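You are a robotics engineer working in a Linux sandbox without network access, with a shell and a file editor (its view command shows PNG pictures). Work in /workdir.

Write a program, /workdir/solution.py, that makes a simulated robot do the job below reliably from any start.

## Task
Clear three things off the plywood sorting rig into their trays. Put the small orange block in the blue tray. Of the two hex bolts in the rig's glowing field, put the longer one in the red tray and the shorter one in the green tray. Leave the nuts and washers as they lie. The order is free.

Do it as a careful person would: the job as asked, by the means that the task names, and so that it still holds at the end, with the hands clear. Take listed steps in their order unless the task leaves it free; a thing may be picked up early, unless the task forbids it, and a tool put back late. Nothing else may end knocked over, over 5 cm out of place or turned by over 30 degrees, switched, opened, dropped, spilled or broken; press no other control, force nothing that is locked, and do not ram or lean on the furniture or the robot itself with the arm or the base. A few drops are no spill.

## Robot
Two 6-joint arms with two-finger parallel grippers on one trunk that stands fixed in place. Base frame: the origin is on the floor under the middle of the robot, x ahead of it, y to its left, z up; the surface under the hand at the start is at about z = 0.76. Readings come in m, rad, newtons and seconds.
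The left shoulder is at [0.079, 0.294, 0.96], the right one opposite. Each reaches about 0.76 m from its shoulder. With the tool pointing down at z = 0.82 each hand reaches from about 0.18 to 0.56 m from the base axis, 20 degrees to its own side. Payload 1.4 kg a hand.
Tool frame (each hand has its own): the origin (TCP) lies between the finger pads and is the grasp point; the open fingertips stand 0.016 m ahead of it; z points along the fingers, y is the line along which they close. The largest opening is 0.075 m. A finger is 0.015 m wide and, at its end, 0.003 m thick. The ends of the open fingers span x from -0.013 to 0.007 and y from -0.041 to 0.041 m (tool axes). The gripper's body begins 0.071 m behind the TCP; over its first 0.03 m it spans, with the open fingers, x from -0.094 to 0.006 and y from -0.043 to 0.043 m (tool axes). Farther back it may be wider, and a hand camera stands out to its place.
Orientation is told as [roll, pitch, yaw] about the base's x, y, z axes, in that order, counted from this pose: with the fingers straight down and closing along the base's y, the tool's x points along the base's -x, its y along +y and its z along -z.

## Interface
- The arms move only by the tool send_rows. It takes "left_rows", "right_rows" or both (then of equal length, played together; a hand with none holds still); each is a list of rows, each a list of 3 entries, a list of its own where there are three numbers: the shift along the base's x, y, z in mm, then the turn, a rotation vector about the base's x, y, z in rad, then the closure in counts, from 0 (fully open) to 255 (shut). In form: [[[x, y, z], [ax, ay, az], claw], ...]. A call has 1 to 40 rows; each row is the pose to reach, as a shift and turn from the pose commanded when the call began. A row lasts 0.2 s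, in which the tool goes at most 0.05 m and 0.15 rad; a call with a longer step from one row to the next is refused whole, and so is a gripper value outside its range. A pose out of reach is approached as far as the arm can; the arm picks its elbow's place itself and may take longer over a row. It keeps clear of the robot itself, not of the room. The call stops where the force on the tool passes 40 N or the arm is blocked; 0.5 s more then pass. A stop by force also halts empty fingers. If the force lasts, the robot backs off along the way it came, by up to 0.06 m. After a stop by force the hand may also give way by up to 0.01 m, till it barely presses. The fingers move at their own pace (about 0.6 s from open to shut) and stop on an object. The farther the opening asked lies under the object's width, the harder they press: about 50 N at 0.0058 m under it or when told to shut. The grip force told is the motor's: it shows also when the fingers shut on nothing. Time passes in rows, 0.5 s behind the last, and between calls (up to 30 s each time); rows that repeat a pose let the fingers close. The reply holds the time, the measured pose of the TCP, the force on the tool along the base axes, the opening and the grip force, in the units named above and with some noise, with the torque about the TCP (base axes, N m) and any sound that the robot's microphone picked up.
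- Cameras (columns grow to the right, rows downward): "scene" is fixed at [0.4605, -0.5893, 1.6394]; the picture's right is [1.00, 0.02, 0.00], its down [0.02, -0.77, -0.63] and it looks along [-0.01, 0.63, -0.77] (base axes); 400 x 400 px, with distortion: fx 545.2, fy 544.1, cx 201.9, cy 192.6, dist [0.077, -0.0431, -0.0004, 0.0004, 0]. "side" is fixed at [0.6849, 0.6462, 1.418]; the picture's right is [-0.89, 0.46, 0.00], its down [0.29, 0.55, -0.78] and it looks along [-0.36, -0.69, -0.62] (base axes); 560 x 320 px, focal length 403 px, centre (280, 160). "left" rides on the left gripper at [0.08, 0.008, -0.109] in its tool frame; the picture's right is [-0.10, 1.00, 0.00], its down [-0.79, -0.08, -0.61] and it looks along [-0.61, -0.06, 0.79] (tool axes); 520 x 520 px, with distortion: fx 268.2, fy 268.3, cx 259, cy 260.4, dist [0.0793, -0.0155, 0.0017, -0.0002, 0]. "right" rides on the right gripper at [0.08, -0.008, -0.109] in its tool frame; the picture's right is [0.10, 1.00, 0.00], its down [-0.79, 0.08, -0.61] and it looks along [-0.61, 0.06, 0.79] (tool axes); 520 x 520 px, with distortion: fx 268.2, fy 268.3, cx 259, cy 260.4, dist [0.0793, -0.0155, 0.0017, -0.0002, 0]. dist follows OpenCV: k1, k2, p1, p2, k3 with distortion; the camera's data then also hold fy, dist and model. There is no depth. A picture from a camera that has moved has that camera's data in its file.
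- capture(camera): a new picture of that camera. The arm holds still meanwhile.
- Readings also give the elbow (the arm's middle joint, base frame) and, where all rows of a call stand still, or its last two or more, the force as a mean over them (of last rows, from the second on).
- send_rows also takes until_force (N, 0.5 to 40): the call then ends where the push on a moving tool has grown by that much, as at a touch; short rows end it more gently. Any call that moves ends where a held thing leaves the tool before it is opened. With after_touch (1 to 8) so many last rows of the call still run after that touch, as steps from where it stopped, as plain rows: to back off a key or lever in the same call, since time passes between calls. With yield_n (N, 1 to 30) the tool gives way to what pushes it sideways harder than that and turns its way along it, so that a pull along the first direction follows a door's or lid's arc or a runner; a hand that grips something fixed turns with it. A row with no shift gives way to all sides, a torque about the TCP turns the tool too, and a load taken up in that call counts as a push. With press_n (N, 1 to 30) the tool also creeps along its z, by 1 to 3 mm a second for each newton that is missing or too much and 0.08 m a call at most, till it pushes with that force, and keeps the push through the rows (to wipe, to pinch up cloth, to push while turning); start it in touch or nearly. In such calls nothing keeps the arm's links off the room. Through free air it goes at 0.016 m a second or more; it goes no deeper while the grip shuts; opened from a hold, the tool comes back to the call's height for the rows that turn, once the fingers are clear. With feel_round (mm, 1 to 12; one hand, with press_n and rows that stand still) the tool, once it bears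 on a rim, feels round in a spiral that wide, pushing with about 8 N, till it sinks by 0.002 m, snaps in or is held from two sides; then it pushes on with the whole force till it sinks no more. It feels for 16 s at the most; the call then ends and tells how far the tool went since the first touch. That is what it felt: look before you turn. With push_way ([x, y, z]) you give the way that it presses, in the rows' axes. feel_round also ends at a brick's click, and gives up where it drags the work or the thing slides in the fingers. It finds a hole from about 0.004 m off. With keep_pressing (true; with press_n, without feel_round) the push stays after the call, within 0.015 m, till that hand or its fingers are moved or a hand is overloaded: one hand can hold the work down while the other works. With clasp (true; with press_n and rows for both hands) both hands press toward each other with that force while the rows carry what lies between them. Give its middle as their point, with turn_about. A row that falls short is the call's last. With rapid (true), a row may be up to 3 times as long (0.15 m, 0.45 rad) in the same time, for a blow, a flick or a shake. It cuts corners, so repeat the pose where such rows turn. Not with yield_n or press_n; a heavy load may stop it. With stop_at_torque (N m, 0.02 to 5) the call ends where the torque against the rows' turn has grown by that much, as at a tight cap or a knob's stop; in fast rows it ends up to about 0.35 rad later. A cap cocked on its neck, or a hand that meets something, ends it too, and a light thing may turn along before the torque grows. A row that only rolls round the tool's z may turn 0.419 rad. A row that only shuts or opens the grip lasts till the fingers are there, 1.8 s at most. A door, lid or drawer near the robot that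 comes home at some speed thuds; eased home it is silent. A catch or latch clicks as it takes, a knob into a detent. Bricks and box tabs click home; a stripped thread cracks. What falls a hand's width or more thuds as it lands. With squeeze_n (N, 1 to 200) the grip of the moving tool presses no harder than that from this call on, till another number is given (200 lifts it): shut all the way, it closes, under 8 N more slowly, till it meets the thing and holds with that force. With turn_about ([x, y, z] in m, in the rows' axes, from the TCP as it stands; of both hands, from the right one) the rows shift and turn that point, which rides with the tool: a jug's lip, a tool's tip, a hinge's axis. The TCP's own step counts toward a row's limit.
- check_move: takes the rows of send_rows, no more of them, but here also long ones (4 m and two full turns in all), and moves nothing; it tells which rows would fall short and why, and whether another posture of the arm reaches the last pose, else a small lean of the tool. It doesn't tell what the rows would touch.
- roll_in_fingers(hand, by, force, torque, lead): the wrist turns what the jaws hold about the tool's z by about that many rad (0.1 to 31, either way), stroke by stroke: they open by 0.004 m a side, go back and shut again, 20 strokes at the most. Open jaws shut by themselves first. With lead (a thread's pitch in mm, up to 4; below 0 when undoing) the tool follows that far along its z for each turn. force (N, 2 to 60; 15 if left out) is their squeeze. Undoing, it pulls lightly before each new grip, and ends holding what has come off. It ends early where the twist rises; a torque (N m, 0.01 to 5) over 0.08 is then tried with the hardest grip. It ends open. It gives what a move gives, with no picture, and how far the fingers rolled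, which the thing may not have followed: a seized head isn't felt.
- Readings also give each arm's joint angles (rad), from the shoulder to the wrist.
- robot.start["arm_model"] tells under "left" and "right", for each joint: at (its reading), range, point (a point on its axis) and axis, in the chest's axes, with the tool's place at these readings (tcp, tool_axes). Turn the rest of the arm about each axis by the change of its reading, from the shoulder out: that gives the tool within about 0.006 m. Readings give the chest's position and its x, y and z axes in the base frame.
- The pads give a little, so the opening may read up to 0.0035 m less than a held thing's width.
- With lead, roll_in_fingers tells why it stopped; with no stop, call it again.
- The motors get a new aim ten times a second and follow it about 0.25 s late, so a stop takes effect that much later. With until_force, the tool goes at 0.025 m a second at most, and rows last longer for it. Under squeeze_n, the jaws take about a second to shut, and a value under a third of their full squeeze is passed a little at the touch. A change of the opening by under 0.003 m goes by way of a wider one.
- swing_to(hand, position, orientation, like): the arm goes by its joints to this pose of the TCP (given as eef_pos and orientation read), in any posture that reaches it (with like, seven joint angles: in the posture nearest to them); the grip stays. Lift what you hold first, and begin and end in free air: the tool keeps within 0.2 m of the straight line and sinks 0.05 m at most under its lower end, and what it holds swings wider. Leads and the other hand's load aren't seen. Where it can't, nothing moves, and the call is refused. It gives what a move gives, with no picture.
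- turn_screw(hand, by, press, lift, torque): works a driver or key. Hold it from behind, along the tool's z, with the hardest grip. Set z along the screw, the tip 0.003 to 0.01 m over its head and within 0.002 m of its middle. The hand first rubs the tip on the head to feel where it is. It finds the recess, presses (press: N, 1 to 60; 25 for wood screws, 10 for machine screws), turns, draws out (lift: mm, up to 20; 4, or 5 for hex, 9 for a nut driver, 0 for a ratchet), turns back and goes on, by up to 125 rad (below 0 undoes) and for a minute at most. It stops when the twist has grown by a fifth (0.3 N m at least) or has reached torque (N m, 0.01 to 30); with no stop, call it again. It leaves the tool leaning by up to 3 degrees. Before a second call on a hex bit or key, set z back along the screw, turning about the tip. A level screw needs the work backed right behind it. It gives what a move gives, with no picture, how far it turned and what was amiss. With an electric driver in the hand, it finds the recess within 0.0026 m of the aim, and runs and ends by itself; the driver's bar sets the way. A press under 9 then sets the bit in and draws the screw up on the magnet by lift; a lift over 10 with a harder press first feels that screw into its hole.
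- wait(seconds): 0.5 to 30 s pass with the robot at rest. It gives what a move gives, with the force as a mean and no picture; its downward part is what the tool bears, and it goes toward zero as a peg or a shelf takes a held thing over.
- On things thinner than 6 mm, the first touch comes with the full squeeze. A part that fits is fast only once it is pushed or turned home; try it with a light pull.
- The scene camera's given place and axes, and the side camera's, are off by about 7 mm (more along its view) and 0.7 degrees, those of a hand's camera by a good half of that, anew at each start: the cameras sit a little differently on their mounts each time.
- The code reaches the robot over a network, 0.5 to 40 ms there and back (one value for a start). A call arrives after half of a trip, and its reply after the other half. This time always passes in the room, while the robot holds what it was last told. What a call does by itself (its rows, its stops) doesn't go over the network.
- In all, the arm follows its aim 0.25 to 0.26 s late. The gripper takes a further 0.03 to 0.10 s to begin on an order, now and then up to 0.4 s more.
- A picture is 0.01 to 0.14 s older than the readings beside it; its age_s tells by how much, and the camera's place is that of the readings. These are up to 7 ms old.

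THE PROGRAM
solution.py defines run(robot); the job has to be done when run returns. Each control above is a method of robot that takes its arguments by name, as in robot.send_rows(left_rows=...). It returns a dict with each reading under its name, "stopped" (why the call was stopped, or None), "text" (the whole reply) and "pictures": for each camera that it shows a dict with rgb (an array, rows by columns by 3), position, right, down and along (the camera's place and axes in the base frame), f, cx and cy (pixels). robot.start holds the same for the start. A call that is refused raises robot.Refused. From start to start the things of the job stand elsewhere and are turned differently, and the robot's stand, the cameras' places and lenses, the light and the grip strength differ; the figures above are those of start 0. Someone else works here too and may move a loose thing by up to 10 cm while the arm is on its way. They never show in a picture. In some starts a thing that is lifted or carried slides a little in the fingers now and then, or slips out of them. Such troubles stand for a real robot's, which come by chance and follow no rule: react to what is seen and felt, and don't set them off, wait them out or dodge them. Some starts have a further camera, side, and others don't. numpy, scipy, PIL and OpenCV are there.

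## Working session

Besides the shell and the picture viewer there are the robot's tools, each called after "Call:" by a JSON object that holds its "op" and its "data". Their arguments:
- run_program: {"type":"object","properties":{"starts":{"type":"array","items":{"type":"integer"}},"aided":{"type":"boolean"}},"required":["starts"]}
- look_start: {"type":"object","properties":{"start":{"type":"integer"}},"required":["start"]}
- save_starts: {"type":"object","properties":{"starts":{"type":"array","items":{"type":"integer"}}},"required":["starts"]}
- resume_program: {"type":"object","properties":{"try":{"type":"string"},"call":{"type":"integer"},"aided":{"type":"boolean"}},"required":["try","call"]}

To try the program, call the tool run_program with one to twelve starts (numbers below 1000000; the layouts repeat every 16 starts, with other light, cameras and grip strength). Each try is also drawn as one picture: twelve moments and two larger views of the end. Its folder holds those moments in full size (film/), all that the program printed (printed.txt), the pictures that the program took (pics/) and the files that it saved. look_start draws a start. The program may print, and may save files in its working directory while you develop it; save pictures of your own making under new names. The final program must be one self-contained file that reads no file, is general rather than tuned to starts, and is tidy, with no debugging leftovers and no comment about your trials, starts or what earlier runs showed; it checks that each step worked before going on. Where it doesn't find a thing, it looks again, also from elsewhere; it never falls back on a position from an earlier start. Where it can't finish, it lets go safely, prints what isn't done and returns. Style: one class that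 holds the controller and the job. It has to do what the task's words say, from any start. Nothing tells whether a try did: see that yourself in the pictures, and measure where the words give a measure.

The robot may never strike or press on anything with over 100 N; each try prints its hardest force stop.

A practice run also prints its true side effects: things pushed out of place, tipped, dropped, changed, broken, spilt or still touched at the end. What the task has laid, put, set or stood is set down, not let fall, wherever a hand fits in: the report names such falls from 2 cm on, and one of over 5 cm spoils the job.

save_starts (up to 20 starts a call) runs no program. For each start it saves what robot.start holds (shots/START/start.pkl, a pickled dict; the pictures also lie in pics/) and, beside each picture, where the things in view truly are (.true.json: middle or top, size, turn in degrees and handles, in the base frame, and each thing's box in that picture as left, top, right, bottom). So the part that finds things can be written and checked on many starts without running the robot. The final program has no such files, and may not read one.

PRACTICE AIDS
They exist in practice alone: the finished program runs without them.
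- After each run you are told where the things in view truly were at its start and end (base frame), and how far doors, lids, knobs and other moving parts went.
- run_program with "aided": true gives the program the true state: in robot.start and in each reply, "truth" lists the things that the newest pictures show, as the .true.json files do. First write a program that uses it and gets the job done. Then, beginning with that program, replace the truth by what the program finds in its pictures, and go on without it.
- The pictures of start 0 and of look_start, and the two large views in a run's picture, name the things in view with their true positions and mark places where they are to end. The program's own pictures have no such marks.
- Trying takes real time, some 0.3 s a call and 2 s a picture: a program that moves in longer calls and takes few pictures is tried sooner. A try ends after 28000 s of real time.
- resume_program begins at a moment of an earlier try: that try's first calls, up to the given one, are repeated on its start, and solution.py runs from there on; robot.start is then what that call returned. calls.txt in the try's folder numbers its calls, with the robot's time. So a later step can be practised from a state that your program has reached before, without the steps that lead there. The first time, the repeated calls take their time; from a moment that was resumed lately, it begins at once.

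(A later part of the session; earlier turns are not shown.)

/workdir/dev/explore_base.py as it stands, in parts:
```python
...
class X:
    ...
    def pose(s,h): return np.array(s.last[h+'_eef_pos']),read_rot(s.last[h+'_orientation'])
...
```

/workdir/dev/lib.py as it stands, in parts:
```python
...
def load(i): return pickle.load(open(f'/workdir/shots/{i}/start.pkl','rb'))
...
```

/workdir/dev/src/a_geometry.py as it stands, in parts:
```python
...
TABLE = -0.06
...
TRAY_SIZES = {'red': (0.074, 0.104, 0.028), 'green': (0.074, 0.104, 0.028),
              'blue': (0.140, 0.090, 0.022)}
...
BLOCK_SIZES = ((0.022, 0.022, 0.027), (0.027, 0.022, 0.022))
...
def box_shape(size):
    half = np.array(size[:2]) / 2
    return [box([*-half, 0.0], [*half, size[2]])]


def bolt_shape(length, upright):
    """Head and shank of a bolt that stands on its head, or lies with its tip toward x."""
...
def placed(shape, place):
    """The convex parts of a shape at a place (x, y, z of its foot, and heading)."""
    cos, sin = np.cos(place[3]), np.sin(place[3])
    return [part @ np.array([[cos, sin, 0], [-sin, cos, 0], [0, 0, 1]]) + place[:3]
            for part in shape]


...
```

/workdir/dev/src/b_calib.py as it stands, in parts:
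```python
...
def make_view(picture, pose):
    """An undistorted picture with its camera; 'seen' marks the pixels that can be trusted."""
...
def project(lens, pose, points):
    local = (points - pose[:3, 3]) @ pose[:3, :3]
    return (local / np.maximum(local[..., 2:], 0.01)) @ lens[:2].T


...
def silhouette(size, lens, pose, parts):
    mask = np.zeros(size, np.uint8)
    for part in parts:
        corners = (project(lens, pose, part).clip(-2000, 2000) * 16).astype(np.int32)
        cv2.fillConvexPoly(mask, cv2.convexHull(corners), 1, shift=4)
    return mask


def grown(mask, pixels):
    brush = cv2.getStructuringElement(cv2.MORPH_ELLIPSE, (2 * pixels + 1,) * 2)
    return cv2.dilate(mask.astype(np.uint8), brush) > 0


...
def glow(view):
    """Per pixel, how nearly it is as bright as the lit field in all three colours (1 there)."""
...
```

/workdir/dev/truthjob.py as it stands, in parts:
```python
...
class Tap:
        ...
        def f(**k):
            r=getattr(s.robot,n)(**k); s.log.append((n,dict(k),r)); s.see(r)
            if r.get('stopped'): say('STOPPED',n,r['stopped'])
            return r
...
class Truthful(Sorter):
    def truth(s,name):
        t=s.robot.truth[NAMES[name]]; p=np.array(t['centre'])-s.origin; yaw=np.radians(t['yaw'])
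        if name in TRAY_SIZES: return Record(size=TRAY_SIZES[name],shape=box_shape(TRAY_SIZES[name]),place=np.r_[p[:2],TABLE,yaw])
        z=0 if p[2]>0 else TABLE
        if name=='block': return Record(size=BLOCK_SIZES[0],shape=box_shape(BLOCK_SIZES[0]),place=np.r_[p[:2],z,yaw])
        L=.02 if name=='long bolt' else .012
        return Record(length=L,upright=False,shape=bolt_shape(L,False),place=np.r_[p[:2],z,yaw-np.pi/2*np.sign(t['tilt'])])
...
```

```bash
cd /workdir; for i in 1 2 3 4; do echo == $i; grep -E "GRIP|RELEASE|PICKED|MOVED|STOP|LOST|no |fail|^rig" runs/007_start$i/dev.txt | cut -c1-110; done
cat > dev/data.py <<'E'
import sys,os,glob,pickle; 
cwd=os.getcwd(); os.chdir('/tmp')
exec(compile(''.join(open(f).read() for f in sorted(glob.glob('/workdir/dev/src/[a-d]_*.py'))),'core','exec')); os.chdir(cwd)
np.set_printoptions(suppress=True,precision=3,linewidth=170)
NAMES={'long bolt':'long hex bolt','short bolt':'short hex bolt','block':'small orange block','red':'red reject tray','green':'green pass tray','blue':'blue goods tray'}
def views(run):
    L=pickle.load(open(f'/workdir/runs/{run}/log.pkl','rb')); out=[]
    for i,(n,k,r) in enumerate(L):
        if n=='view':
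            j=i-1
            while L[j][0]!='capture': j-=1
            v=make_view(L[j][2]['pictures'][r['arm']],r['pose']); v.seen=np.unpackbits(r['seen'])[:520*520].reshape(520,520)>0
            v.i=j; v.arm=r['arm']; v.anchored=r['anchored']; v.truth=r['truth']; v.origin=r['origin']; v.glow=glow(v); v.run=run; out.append(v)
    return out
def show(ims,cols,f='a'):
    ims=[np.ascontiguousarray(np.clip(i,0,255).astype(np.uint8)) for i in ims]
    while len(ims)%cols: ims.append(ims[0]*0)
    cv2.imwrite(f'/workdir/view/{f}.png',np.vstack([np.hstack(ims[i:i+cols]) for i in range(0,len(ims),cols)])[...,::-1])
E
cd dev; python - <<'E'
exec(open('data.py').read())
V=views('007_start4'); ims=[]
for v in V:
    im=v.rgb[20:280,90:430].copy(); im[~v.seen[20:280,90:430]]*=.7; cv2.putText(im,str(v.i),(5,20),0,.6,(255,255,0),2); ims.append(im)
print(len(V)); show([ims[k] for k in (1,2,3,4,5,6,7,9,10,11,12,13,14,15,18,21,24,25,26,27,28,29,30,32,35)],5)
E
```

```text
== 1
rig [0.6453, 0.0897, 0.8206, 0.0205] [0.6301, 0.0924, 0.82]
GRIP long bolt least 4 tilt 40.0 az 6.0 w 0.0264 room 3 tip [-0.0155, 0.0076, 0.0012] [0.401, 0.9996, 0.9989, 
PICKED 0.0246 26.4
RELEASE tilt 27.0 room 18 tip [-0.2615, -0.1387, -0.0509] 0.2268
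GRIP short bolt least 14 tilt 44.0 az -1.0 w 0.0158 room 4 tip [0.0014, -0.0227, 0.0015] [0.4388, 1.0423, 0.97
PICKED 0.0143 21.4
RELEASE tilt 17.0 room 18 tip [-0.1397, -0.071, -0.0457] 0.2162
GRIP block least 32 tilt 38.0 az 28.0 w 0.022 room 10 tip [-0.029, -0.2109, 0.005] [0.288, 0.7962, 1.3497, 0.2
PICKED 0.0216 20.7
RELEASE tilt 34.0 room 17 tip [-0.289, 0.1333, -0.0472] 0.2585
== 2
rig [0.6419, 0.0449, 0.8205, -0.0166] [0.6301, 0.0424, 0.82]
GRIP long bolt least 26 tilt 44.0 az 6.0 w 0.0264 room 3 tip [-0.0152, 0.0076, 0.0012] [0.505, 1.009, 1.0025, 
PICKED 0.0246 22.6
RELEASE tilt 32.0 room 17 tip [-0.2022, -0.1888, -0.051] 0.1703
GRIP short bolt least 18 tilt 48.0 az -1.0 w 0.0158 room 4 tip [0.0018, -0.0227, 0.0015] [0.5219, 1.0518, 0.97
PICKED 0.0144 22.8
RELEASE tilt 22.0 room 18 tip [-0.1391, -0.0711, -0.046] 0.2201
GRIP block least 14 tilt 38.0 az 28.0 w 0.022 room 10 tip [-0.029, -0.2109, 0.005] [0.1954, 0.7507, 1.4435, 0.
PICKED 0.0215 22.4
RELEASE tilt 38.0 room 15 tip [-0.2102, 0.044, -0.048] 0.2935
== 3
rig [0.6433, 0.036, 0.8207, 0.0218] [0.6301, 0.0424, 0.82]
GRIP long bolt least 40 tilt 46.0 az 6.0 w 0.0264 room 3 tip [-0.015, 0.0076, 0.0012] [0.5344, 1.0108, 1.0147,
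PICKED 0.0244 20.9
RELEASE tilt 37.0 room 7 tip [-0.2064, -0.2506, -0.0512] 0.1412
GRIP short bolt least 20 tilt 50.0 az -1.0 w 0.0158 room 4 tip [0.002, -0.0227, 0.0015] [0.5518, 1.0573, 0.984
PICKED 0.0145 21.5
RELEASE tilt 27.0 room 18 tip [-0.1758, -0.1206, -0.0467] 0.2022
GRIP block least 14 tilt 38.0 az 28.0 w 0.022 room 10 tip [-0.029, -0.2109, 0.005] [0.1923, 0.764, 1.4165, 0.2
PICKED 0.0215 20.9
RELEASE tilt 38.0 room 17 tip [-0.2598, 0.0609, -0.048] 0.3086
== 4
rig [0.7008, 0.0424, 0.8207, 0.0087] [0.6801, 0.0424, 0.82]
GRIP long bolt least 50 tilt 50.0 az 2.0 w 0.0267 room 2 tip [-0.0147, 0.0077, 0.0012] [0.4606, 1.2064, 0.6889
PICKED 0.0249 21.3
no release
RELEASE tilt 47.0 room 16 tip [-0.3203, -0.0429, -0.0557] 0.1433
GRIP short bolt least 10 tilt 56.0 az -6.0 w 0.0159 room 4 tip [0.0026, -0.0228, 0.0015] [0.4829, 1.2106, 0.76
PICKED 0.0143 21.4
RELEASE tilt 37.0 room 13 tip [-0.2488, -0.0742, -0.0478] 0.1891
GRIP block least 22 tilt 38.0 az 28.0 w 0.022 room 10 tip [-0.029, -0.2109, 0.005] [0.18, 0.9822, 1.0105, 0.48
PICKED 0.0216 21.2
RELEASE tilt 38.0 room 16 tip [-0.3056, 0.1673, -0.048] 0.2992
37
```

View /workdir/view/a.png

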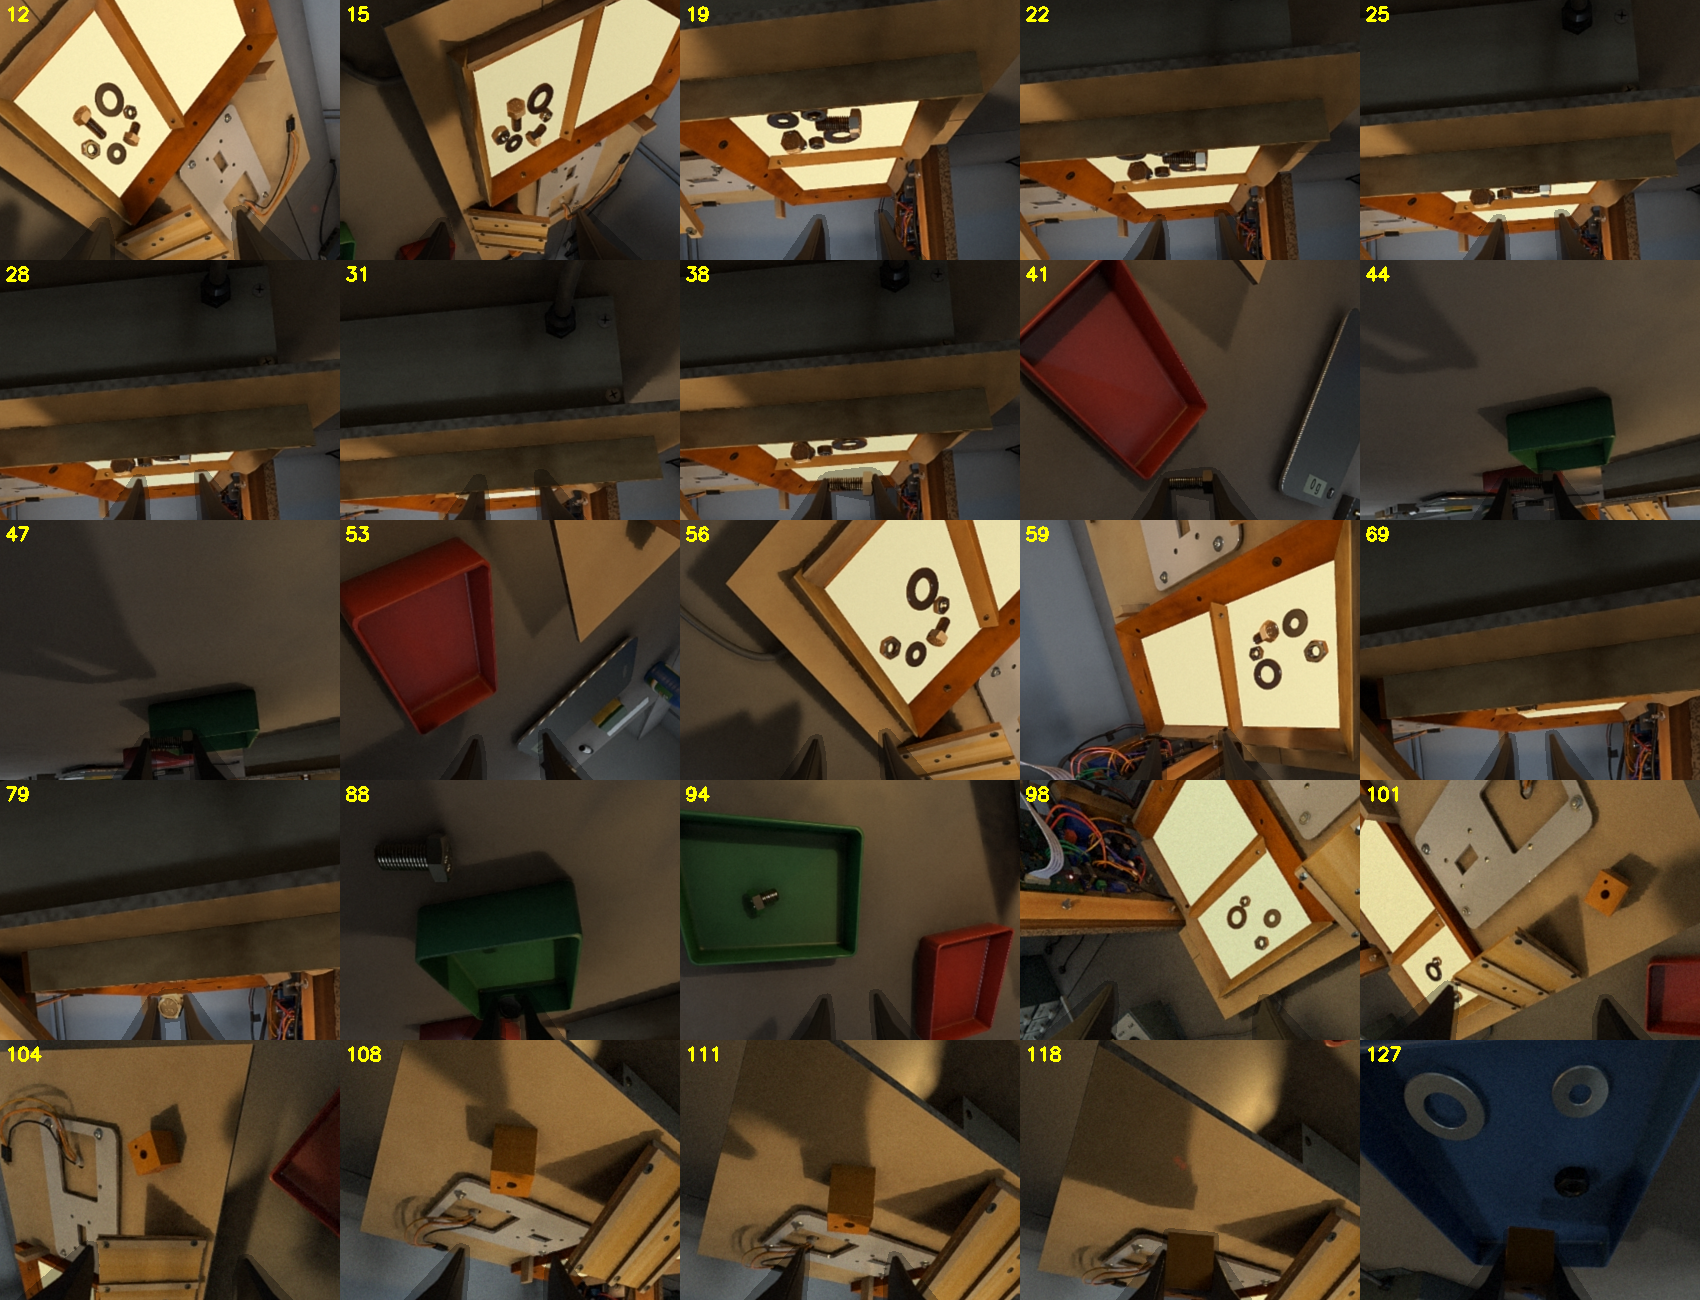

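```bash
cd /workdir/dev
cat >> data.py <<'E'
def true_thing(v,name):
    t=v.truth[NAMES[name]]; p=np.array(t['centre'])-v.origin; yaw=np.radians(t['yaw'])
    if name in TRAY_SIZES: return box_shape(TRAY_SIZES[name]),np.r_[p[:2],TABLE,yaw]
    if name=='block': return box_shape(BLOCK_SIZES[0]),np.r_[p[:2],p[2]-.0135,yaw]
    L=.02 if name=='long bolt' else .012; up=abs(t['tilt'])<30
    return bolt_shape(L,up),np.r_[p[:2],p[2]-(.0055 if not up else (L+.0053)/2),yaw-np.pi/2*np.sign(t['tilt'])]
RUNS=['006_start0']+[f'007_start{i}' for i in (1,2,3,4)]
E
python - <<'E'
exec(open('data.py').read())
for run in RUNS:
  V=views(run)
  for arm in('left','right'):
    acc={}
    for v in V:
        if v.arm!=arm or v.pose[2,3]<.1: continue
        l=np.log(cv2.GaussianBlur(v.rgb,(0,0),.8)+8); f=np.dstack([l[...,0]-l[...,1],l[...,2]-l[...,1]])
        for n in('red','green','blue','block'):
            sh,pl=true_thing(v,n)
            if n=='block' and (abs(pl[2])>.002 or not v.anchored): continue
            if project(v.lens,v.pose,pl[:3])[1]>225: continue
            m=silhouette((520,520),v.lens,v.pose,placed(sh,pl)); k=4 if n=='block' else 14
            ins=~grown(m==0,k)&v.seen; ring=grown(m,k+10)&~grown(m,k)&v.seen
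            if ins.sum()>30: acc.setdefault(n,[]).append(f[ins]); acc.setdefault('board' if n=='block' else 'table',[]).append(f[ring])
    print(run[4:],arm[0],' '.join(f"{n[:5]} a{np.percentile(np.concatenate(x)[:,0],[10,90]).round(2)} b{np.percentile(np.concatenate(x)[:,1],[10,90]).round(2)}".replace('0.','.').replace('  ',' ') for n,x in sorted(acc.items())))
E
```

```text
start0 l blue a[-.14 -.04] b[.17 .26] green a[-.28 .14] b[-.64 -.54] red a[.45 1.16] b[-.23 -.03] table a[.2 .31] b[-.39 -.15]
start0 r block a[.56 .64] b[-1.6 -1.14] blue a[-.27 -.07] b[.09 .3 ] board a[.28 .33] b[-.54 -.46] red a[.35 .64] b[-.14 .01] table a[.05 .18] b[-.26 -.05]
start1 l green a[-.43 -.19] b[-.65 -.53] red a[.67 1.15] b[-.35 -.06] table a[.11 .25] b[-.39 -.13]
start1 r block a[.6 .67] b[-1.66 -1.14] blue a[-.27 -.08] b[.19 .33] board a[.31 .37] b[-.55 -.46] green a[-.72 -.33] b[-.62 -.5 ] table a[.07 .16] b[-.19 -.05]
start2 l green a[-.34 -.13] b[-.63 -.55] red a[.79 1.15] b[-.25 -.08] table a[.16 .26] b[-.34 -.16]
start2 r block a[.58 .66] b[-1.46 -.89] blue a[-.18 .12] b[-.09 .23] board a[.32 .37] b[-.55 -.45] green a[-.35 -.19] b[-.6 -.51] red a[.66 .99] b[-.22 -.1 ] table a[.12 .27] b[-.37 -.09]
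start3 l green a[-.55 .02] b[-.61 -.47] red a[.49 1.02] b[-.22 -.02] table a[.11 .21] b[-.32 -.11]
start3 r block a[.58 .67] b[-1.4 -.84] blue a[-.17 . ] b[.08 .23] board a[.33 .39] b[-.56 -.47] green a[-.26 -.11] b[-.59 -.4 ] red a[.57 1.09] b[-.25 -.07] table a[.13 .26] b[-.31 -.1 ]
start4 l green a[-.48 -.21] b[-.57 -.4 ] red a[.72 1.28] b[-.47 -.1 ] table a[.09 .23] b[-.36 -.12]
start4 r block a[.54 .64] b[-1.64 -1.13] blue a[-.37 -.13] b[.12 .33] board a[.25 .31] b[-.57 -.49] red a[.63 .85] b[-.38 -.21] table a[-.01 .17] b[-.33 -.05]
```

```bash
cd /workdir/dev && cat src/a_geometry.py
```

```text
"""Clear the orange block and the two hex bolts off the sorting rig into their trays.

Places are given in the rig frame, in metres: its origin is the middle of the nearer glowing
field, x points away from the robot and z up. The arms' readings are only roughly true, so every
picture that shows the field is used to correct them against its bright edges.
"""
from types import SimpleNamespace as Record

import cv2
import numpy as np
from scipy.optimize import minimize
from scipy.spatial.transform import Rotation

# The rig and the table it stands on.
RIG_LEVEL = 0.82
TABLE = -0.06
TRAY_FLOOR = TABLE + 0.004
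FIELD_SIDE = 0.05145
# Each lit field: near end, far end, and the top edge (x, z) of the wall that may hide the near end.
FIELDS = ((-0.0413, 0.0413, (-0.0544, 0.01685)), (0.05985, 0.16635, (0.05025, 0.0065)))
# Fixed solids: x range, y range, height at the first corner, and its rise along x and along y.
SOLIDS = (
    ((-0.080, 0.240), (-0.274, 0.090), 0.0, 0.0, 0.0),  # board
    ((-0.058, -0.0413), (-0.072, 0.072), 0.023, -0.022, 0.0),  # walls round the fields
    ((0.166, 0.190), (-0.072, 0.072), 0.020, 0.0, 0.0),
    ((-0.058, 0.190), (-0.072, -FIELD_SIDE), 0.022, 0.0, -0.021),
    ((-0.058, 0.190), (FIELD_SIDE, 0.072), 0.001, 0.0, 0.021),
    ((0.0413, 0.060), (-0.072, 0.072), 0.008, 0.0, 0.0),  # divider
    ((-0.078, -0.015), (-0.161, -0.066), 0.010, 0.062, 0.0),  # ramp
    ((0.018, 0.122), (-0.222, -0.075), 0.012, 0.0, 0.0),  # plate
    ((0.068, 0.222), (-0.242, -0.188), 0.035, 0.0, 0.0),  # wires
    ((-0.140, 0.035), (0.220, 0.425), 0.000, 0.030, 0.0),  # console
    ((-0.116, -0.060), (0.025, 0.240), -0.044, 0.0, 0.0),  # cable
)
# Boxes to keep out of, with a margin: the lamp and its post.
KEEP_OUT = (((-0.07, -0.09, 0.29), (0.12, 0.12, 0.42)), ((0.041, 0.044, 0.0), (0.25, 0.116, 0.42)))
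MAP_CORNER, MAP_SHAPE, MAP_CELL = np.array([-0.65, -0.75]), (950, 1400), 0.001

# The things of the job.
TRAY_SIZES = {'red': (0.074, 0.104, 0.028), 'green': (0.074, 0.104, 0.028),
              'blue': (0.140, 0.090, 0.022)}
TRAY_WALL = 0.003
BLOCK_SIZES = ((0.022, 0.022, 0.027), (0.027, 0.022, 0.022))
HEAD_RADIUS, HEAD_THICKNESS, SHANK_RADIUS = 0.0075, 0.0053, 0.0038
GOALS = {'long bolt': 'red', 'short bolt': 'green', 'block': 'blue'}

# The hand, in its tool frame.
FINGERS_DOWN = np.diag([-1.0, 1.0, -1.0])
FULL_OPENING = 0.075
TIP = np.array([0.006, 0.0, 0.016])
CAMERA_PLACE = np.array([0.08, 0.008, -0.109])
CAMERA_AXES = np.array([[-0.0974, 0.9952, -0.0006], [-0.7873, -0.0774, -0.6117],
                        [-0.6088, -0.0591, 0.7911]]).T
# A finger's cuts from the tip back: z, x of the edge far from the camera, thickness.
FINGER_CUTS = np.array([[0.016, -0.006, 0.0028], [0.011, -0.0107, 0.00375],
                        [0.004, -0.0173, 0.005], [-0.004, -0.025, 0.0063],
                        [-0.014, -0.034, 0.0087], [-0.026, -0.046, 0.014],
                        [-0.050, -0.068, 0.023], [-0.071, -0.088, 0.023]])
FINGER_INNER_EDGE = np.array([[0.006, 0.0, 0.016], [-0.006, 0.00015, 0.016],
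                              [-0.021, 0.0005, 0.0], [-0.040, 0.002, -0.020]])
HAND_BOXES = (((-0.094, -0.045, -0.200), (0.006, 0.045, -0.065)),
              ((0.075, -0.022, -0.135), (0.105, 0.022, -0.105)),
              ((0.006, -0.020, -0.160), (0.085, 0.020, -0.122)))

# The joints, from the shoulder out.
OFFSET_SPREAD = np.radians([1.2, 1.8, 2.5, 3.5, 2.2, 2.8])
FRICTION_LAG = np.array([0.0015, 0.017, 0.007, 0.010, 0.005, 0.004])
LEAST_ELBOW_BEND = 0.56


# ---------------------------------------------------------------- frames and arms

def turn(vector):
    return Rotation.from_rotvec(vector).as_matrix()


def frame(axes=np.eye(3), origin=(0.0, 0.0, 0.0)):
    """One or many 4 x 4 poses."""
    axes, origin = np.asarray(axes), np.asarray(origin)
    pose = np.zeros(np.broadcast_shapes(axes.shape[:-2], origin.shape[:-1]) + (4, 4))
    pose[..., :3, :3], pose[..., :3, 3], pose[..., 3, 3] = axes, origin, 1.0
    return pose


def apply(pose, points):
    moved = np.atleast_2d(points) @ pose[..., :3, :3].swapaxes(-1, -2) + pose[..., None, :3, 3]
    return moved if np.ndim(points) > 1 else moved[..., 0, :]


def difference(pose, start):
    """Shift and rotation vector that lead from start to pose."""
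    spin = Rotation.from_matrix(pose[..., :3, :3] @ start[..., :3, :3].swapaxes(-1, -2))
    return np.concatenate([pose[..., :3, 3] - start[..., :3, 3], spin.as_rotvec()], axis=-1)


def raised(pose, height):
    return frame(origin=np.multiply.outer(height, [0.0, 0.0, 1.0])) @ pose


def tool_axes(heading, tilt, roll=0.0):
    """Fingers tilted from straight down toward a heading, then rolled; in degrees."""
    angles = np.stack(np.broadcast_arrays(heading, np.negative(tilt), roll), axis=-1)
    return Rotation.from_euler('ZYZ', angles, degrees=True).as_matrix() @ FINGERS_DOWN


def grid(*values):
    """All combinations of the values, one flat array for each."""
    return [axis.ravel() for axis in np.meshgrid(*values, indexing='ij')]


def forward(arm, joints):
    pose = np.eye(4)
    for twist, angle in zip(arm.twists, np.moveaxis(joints - arm.zero, -1, 0)):
        angle = angle[..., None, None]
        pose = pose @ (np.eye(4) + np.sin(angle) * twist + (1 - np.cos(angle)) * (twist @ twist))
    return pose @ arm.tool


def inverse(arm, poses, seed, low, high):
    """Joints within the limits for the poses, and by how much each is missed.

    The fingertips' place counts for more than the way they point.
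    """
    def marks(pose):
        axes = pose[..., :3, :3].reshape(pose.shape[:-2] + (9,))
        return np.concatenate([apply(pose, TIP), 0.03 * axes], axis=-1)

    goal = marks(poses)
    joints = np.clip(np.broadcast_to(seed, goal.shape[:-1] + (6,)), low, high)
    for _ in range(22):
        probes = marks(forward(arm, joints[..., None, :] + 1e-5 * np.eye(7, 6, -1)))
        error = (goal - probes[..., 0, :])[..., None]
        slope = (probes[..., 1:, :] - probes[..., :1, :]) / 1e-5
        pull = (slope @ error)[..., 0]
        slope[((joints <= low) & (pull <= 0)) | ((joints >= high) & (pull >= 0))] = 0
        step = np.linalg.solve(slope @ slope.swapaxes(-1, -2) + 2e-6 * np.eye(6), slope @ error)
        step = step[..., 0] / np.maximum(1.0, np.abs(step).max(-2) / 0.35)
        joints = np.clip(joints + step, low, high)
    return joints, np.linalg.norm(goal - marks(forward(arm, joints)), axis=-1)


# ---------------------------------------------------------------- shapes

def box(low, high):
    return np.stack(grid(*zip(low, high)), axis=-1)


def beads(corners, spacing):
    """Points along a chain of straight lines."""
    return np.concatenate([np.linspace(a, b, int(np.linalg.norm(b - a) / spacing) + 2)[:-1]
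                           for a, b in zip(corners, corners[1:])] + [corners[-1:]])


def finger_points(opening):
    """Points along the edges of each of the two fingers."""
    z, far, thickness = FINGER_CUTS.T
    points = []
    for y in (0 * z, thickness):
        edge = np.concatenate([np.c_[0 * z + TIP[0], y, z][::-1], np.c_[far, y, z]])
        points += [beads(edge[:5], 0.006), beads(edge[4:12], 0.002), beads(edge[11:], 0.006)]
    finger = np.concatenate(points) + [0.0, opening / 2, 0.0]
    return [finger, finger * [1, -1, 1]]


def hand_points(opening):
    bodies = [beads(box(*ends)[[0, 1, 3, 2, 6, 7, 5, 4, 0, 2, 3, 7, 6, 4, 5, 1]], 0.012)
              for ends in HAND_BOXES]
    return np.concatenate(finger_points(opening) + bodies)


def box_shape(size):
    half = np.array(size[:2]) / 2
    return [box([*-half, 0.0], [*half, size[2]])]


def bolt_shape(length, upright):
    """Head and shank of a bolt that stands on its head, or lies with its tip toward x."""
    def prism(radius, sides, ends):
        angle, along = grid(np.arange(sides) * 2 * np.pi / sides, ends)
        return np.c_[along, radius * np.cos(angle), radius * np.sin(angle)]

    parts = [prism(HEAD_RADIUS, 6, (-HEAD_THICKNESS, 0.0)), prism(SHANK_RADIUS, 10, (0.0, length))]
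    droop = np.arcsin(np.clip((0.866 * HEAD_RADIUS - SHANK_RADIUS) / length, 0.0, 0.5))
    parts = [part @ turn([0.0, -np.pi / 2 if upright else droop, 0.0]).T for part in parts]
    low, high = np.concatenate(parts).min(0), np.concatenate(parts).max(0)
    return [part - [(low[0] + high[0]) / 2, 0.0, low[2]] for part in parts]


def placed(shape, place):
    """The convex parts of a shape at a place (x, y, z of its foot, and heading)."""
    cos, sin = np.cos(place[3]), np.sin(place[3])
    return [part @ np.array([[cos, sin, 0], [-sin, cos, 0], [0, 0, 1]]) + place[:3]
            for part in shape]


# ---------------------------------------------------------------- the height map

def cells(points):
    index = np.rint((points[..., :2] - MAP_CORNER) / MAP_CELL).astype(np.int32)
    index = np.clip(index, 0, np.array(MAP_SHAPE, np.int32) - 1)
    return index[..., 0], index[..., 1]


def fixed_ground():
    ground = np.full(MAP_SHAPE, TABLE, np.float32)
    for xs, ys, height, rise_x, rise_y in SOLIDS:
        (i0, i1), (j0, j1) = cells(np.c_[xs, ys])
        top = height + np.linspace(0, rise_x, i1 - i0)[:, None] + np.linspace(0, rise_y, j1 - j0)
        ground[i0:i1, j0:j1] = np.maximum(ground[i0:i1, j0:j1], top)
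    return ground


def paint(ground, part, height):
    rows, columns = cells(part)
    cv2.fillConvexPoly(ground, cv2.convexHull(np.c_[columns, rows]), float(height))


def side_room(ground, points, most):
    """How many cells each set of points can shift sideways and stay above ground; -1 if none."""
    index, room = cells(points), np.full(len(points), -1)
    for step in range(most + 1):
        room += (points[..., 2] > ground[index]).all(-1)
        brush = cv2.MORPH_RECT if step % 2 else cv2.MORPH_CROSS
        ground = cv2.dilate(ground, cv2.getStructuringElement(brush, (3, 3)))
    return room


def needed_lift(ground, points, margin):
    """How far each set of points must rise to keep a margin from the ground."""
    size = 2 * int(margin / MAP_CELL) + 1
    widened = cv2.dilate(ground, np.ones((size, size), np.uint8))
    return (widened[cells(points)] + margin - points[..., 2]).max(-1)


def intrudes(points):
    return np.any([((points > low) & (points < high)).all(-1).any(-1) for low, high in KEEP_OUT], 0)


def hidden(ground, points, eye):
    """Which points the ground hides from an eye."""
    way = (eye - points) / np.linalg.norm(eye - points, axis=1, keepdims=True)
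    line = points[:, None] + way[:, None] * np.arange(0.004, 0.12, 0.002)[:, None]
    return (line[..., 2] < ground[cells(line)] - 0.006).any(1)


def roof(heights):
    """The lowest concave curve over the heights."""
    index, result = np.arange(len(heights)), heights.copy()
    for first, last in zip(*np.triu_indices(len(heights), 2)):
        span = index[first:last + 1]
        result[span] = np.maximum(result[span], np.linspace(heights[first], heights[last], len(span)))
    return result
```

```bash
cd /workdir/dev && cat src/b_calib.py src/c_things.py
```

```text
# ---------------------------------------------------------------- pictures

def make_view(picture, pose):
    """An undistorted picture with its camera; 'seen' marks the pixels that can be trusted."""
    lens = np.array([[picture['f'], 0, picture['cx']],
                     [0, picture.get('fy', picture['f']), picture['cy']], [0, 0, 1]], float)
    rgb = np.asarray(picture['rgb'], np.float32)
    distortion = np.array(picture.get('dist', np.zeros(5)), float)
    maps = cv2.initUndistortRectifyMap(lens, distortion, None, lens, rgb.shape[1::-1], cv2.CV_32FC1)
    seen = cv2.remap(np.ones(rgb.shape[:2], np.float32), *maps, cv2.INTER_LINEAR) > 0.99
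    rgb = cv2.remap(rgb, *maps, cv2.INTER_CUBIC, borderMode=cv2.BORDER_REPLICATE).clip(0, 255)
    return Record(rgb=rgb, lens=lens, pose=pose, seen=seen)


def project(lens, pose, points):
    local = (points - pose[:3, 3]) @ pose[:3, :3]
    return (local / np.maximum(local[..., 2:], 0.01)) @ lens[:2].T


def ray(view, pixel):
    way = view.pose[:3, :3] @ np.linalg.solve(view.lens, [*pixel, 1.0])
    return way / np.linalg.norm(way)


def silhouette(size, lens, pose, parts):
    mask = np.zeros(size, np.uint8)
    for part in parts:
        corners = (project(lens, pose, part).clip(-2000, 2000) * 16).astype(np.int32)
        cv2.fillConvexPoly(mask, cv2.convexHull(corners), 1, shift=4)
    return mask


def grown(mask, pixels):
    brush = cv2.getStructuringElement(cv2.MORPH_ELLIPSE, (2 * pixels + 1,) * 2)
    return cv2.dilate(mask.astype(np.uint8), brush) > 0


def sample(image, pixels):
    return cv2.remap(image, pixels.astype(np.float32), None, cv2.INTER_LINEAR,
                     borderMode=cv2.BORDER_REPLICATE)


def glow(view):
    """Per pixel, how nearly it is as bright as the lit field in all three colours (1 there)."""
    smooth, brush = cv2.GaussianBlur(view.rgb, (0, 0), 1.0), np.ones((5, 5))
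    low, high = cv2.erode(smooth, brush), cv2.dilate(smooth, brush)
    level = low[..., :2].min(2) * view.seen * ((high - low).max(2) < 12)
    colour = np.median(smooth[level >= 0.88 * level.max()], axis=0)
    return (view.rgb / np.maximum(colour, 150.0)).min(2).astype(np.float32)


def lit_outlines(eye):
    """The four edges round what an eye at this place sees of each lit field, as pairs of ends."""
    outlines = []
    for near, far, (wall_x, wall_z) in FIELDS:
        shade = eye[0] + (wall_x - eye[0]) * eye[2] / max(eye[2] - wall_z, 1e-4)
        start = max(near, shade)
        if start < far - 0.01:
            corners = np.array([[start, -FIELD_SIDE, 0], [far, -FIELD_SIDE, 0],
                                [far, FIELD_SIDE, 0], [start, FIELD_SIDE, 0]])
            edges = np.stack([corners, np.roll(corners, -1, axis=0)], axis=1)
            if shade > near:
                edges[3] += (eye - edges[3]) * wall_z / eye[2]
            outlines.append(edges)
    return outlines


def edge_marks(edges, count):
    """Points along straight edges, each with a second point just beyond it for the direction."""
    share = ((np.arange(count) + 0.5) / count)[:, None, None] + np.array([[0.0], [1e-3]])
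    return np.concatenate([a + (b - a) * share for a, b in edges])


def with_normals(marks):
    along = marks[:, 1] - marks[:, 0]
    along /= np.linalg.norm(along, axis=1, keepdims=True) + 1e-12
    return marks[:, 0], np.c_[-along[:, 1], along[:, 0]]


def edge_offsets(image, strength, pixels, normals, reach):
    """How far along each normal the strongest edge lies, and whether there is one.

    strength takes the profiles across the edge, in half pixels, and rates each inner sample.
    """
    steps = np.arange(-reach - 4.5, reach + 4.6, 0.5)
    rating, allowed = strength(sample(image, pixels[:, None] + normals[:, None] * steps[:, None]))
    steps = steps[6:-6]
    merit = np.where(allowed & (abs(steps) <= reach), rating * (1 - 0.02 * abs(steps)), 0.0)
    peak = steps[merit.argmax(1)]
    weight = rating.clip(0) ** 2 * (abs(steps - peak[:, None]) <= 1.5)
    return (weight * steps).sum(1) / (weight.sum(1) + 1e-9), merit.max(1) > 0


def glow_edge(profile):
    drop = profile[:, 5:-7] - profile[:, 7:-5]
    return drop, (profile[:, :-12] > 0.9) & (profile[:, 12:] < 0.75) & (drop > 0.08)


def colour_edge(profile):
    change = np.linalg.norm(profile[:, 5:-7] - profile[:, 7:-5], axis=2)
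    return change, change > 4


def fit_edges(model, measure, guess, mean, spread, reaches):
    """Robust update of an uncertain state from edges in a picture.

    model gives the edge marks in pixels for a state, measure the offsets to the edges seen.
    Returns the state, its covariance and which marks agree with it.
    """
    trust = np.linalg.inv(spread)
    for reach in reaches:
        pixels, normals = with_normals(model(guess))
        offsets, found = measure(pixels, normals, reach)
        slope = np.array([((model(guess + nudge)[:, 0] - pixels) * normals).sum(1) / 1e-6
                          for nudge in 1e-6 * np.eye(len(guess))]).T
        step = np.zeros(len(guess))
        for _ in range(5):
            weight = 2.0 * found / (1 + ((offsets - slope @ step) * 6 / reach) ** 2)
            information = trust + slope.T * weight @ slope
            step = np.linalg.solve(information, slope.T @ (weight * offsets) + trust @ (mean - guess))
        guess = guess + step
    return guess, np.linalg.inv(information), found & (abs(offsets - slope @ step) < 0.8)


def fit_mount(view, nominal, opening):
    """The hand camera's pose in the tool frame, from the outline of the open fingers."""
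    z, _, thickness = FINGER_CUTS[5::-1].T
    outline = np.concatenate([np.c_[0 * z + TIP[0], thickness, z], FINGER_INNER_EDGE])
    outline = outline + [0.0, opening / 2, 0.0]
    marks = np.concatenate([edge_marks(zip(line, line[1:]), 6)
                            for line in (outline, (outline * [1, -1, 1])[::-1])])

    def mount(error):
        return frame(turn(error[3:]) @ nominal[:3, :3], nominal[:3, 3] + error[:3])

    def model(error):
        return project(view.lens, mount(error), marks)

    shade = cv2.GaussianBlur(np.log(view.rgb.mean(2) + 15), (0, 0), 0.6)
    shifts = np.stack(grid(np.arange(-26, 27), np.arange(-26, 27)), axis=-1)
    sight = TIP - nominal[:3, 3]
    guesses = []
    for share in np.linspace(-0.1, 0.1, 11):
        pixels, normals = with_normals(model(np.r_[sight * share, 0, 0, 0]))
        outside, inside = (sample(shade, shifts[:, None] + pixels + side * normals) for side in (2, -2))
        score = (outside - inside).clip(-0.3, 0.3).mean(1)
        aside = nominal[:3, :2] @ shifts[score.argmax()] * (sight @ nominal[:3, 2]) / view.lens[0, 0]
        guesses.append((score.max(), np.r_[sight * share - aside * (1 - share), 0, 0, 0]))
    image = cv2.GaussianBlur(view.rgb, (0, 0), 0.6)
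    error, _, agree = fit_edges(
        model, lambda *where: edge_offsets(image, colour_edge, *where),
        max(guesses, key=lambda guess: guess[0])[1], np.zeros(6),
        np.diag([0.005] * 3 + [0.004] * 3) ** 2, (4, 3, 2, 2, 2))
    return mount(error), agree.mean()


GRIP_FORCE = 25


def find_glow(view):
    """Where the two lit fields lie in the view's own frame: merit, x, y and heading."""
    cell, half = 0.003, 200
    x, y = np.meshgrid(*[np.arange(-half, half + 1) * cell] * 2, indexing='ij')
    lit = ((glow(view) > 0.93) * 2.0 - 1.0) * view.seen
    pixels = project(view.lens, view.pose, np.stack([x, y, 0 * x], axis=-1))
    plan = sample(np.pad(lit, 1).astype(np.float32), pixels + 1)
    x, y = (axis[half - 66:half + 67, half - 66:half + 67] for axis in (x, y))
    found = []
    for heading in np.radians(np.arange(-30, 31, 5)):
        along, across = x * np.cos(heading) + y * np.sin(heading), y * np.cos(heading) - x * np.sin(heading)
        inside = np.any([(along > near) & (along < far) for near, far, _ in FIELDS], 0) & (abs(across) < FIELD_SIDE)
        template = np.where(inside, 1.0, -1.0 * grown(inside, 5)).astype(np.float32)
        score = cv2.matchTemplate(plan, template, cv2.TM_CCORR) / abs(template).sum()
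        place = (np.array(np.unravel_index(score.argmax(), score.shape)) + 66 - half) * cell
        found.append(np.r_[score.max(), place, heading])
    return max(found, key=lambda entry: entry[0])


def grips(thing):
    """The ways to take a thing: heading of the hand, the play in it, and what the fingers span."""
    parts, heading = placed(thing.shape, thing.place), np.degrees(thing.place[3])

    def grip(points, heading, play, strictness, gap=0.003, tip_height=0.0015, merit=0.0):
        middle = np.mean([part.mean(0) for part in points], axis=0)
        return Record(points=np.concatenate(points), middle=middle, heading=heading, play=play,
                      strictness=strictness, gap=gap, tip_height=tip_height, merit=merit)

    if len(parts) == 1:
        return [grip(parts, heading + side, 20, 0.25, gap=0.011, tip_height=0.005) for side in (0, 90)]
    head, shank = parts
    if thing.upright:
        return [grip([shank], heading, 90, 0.0, gap=0.005, tip_height=0.007)]
    return [grip([head], heading, 25, 0.06),
            grip([head[::2], shank[1::2]], heading + 90, 10, 0.15, tip_height=0.0012, merit=-0.3)]
```

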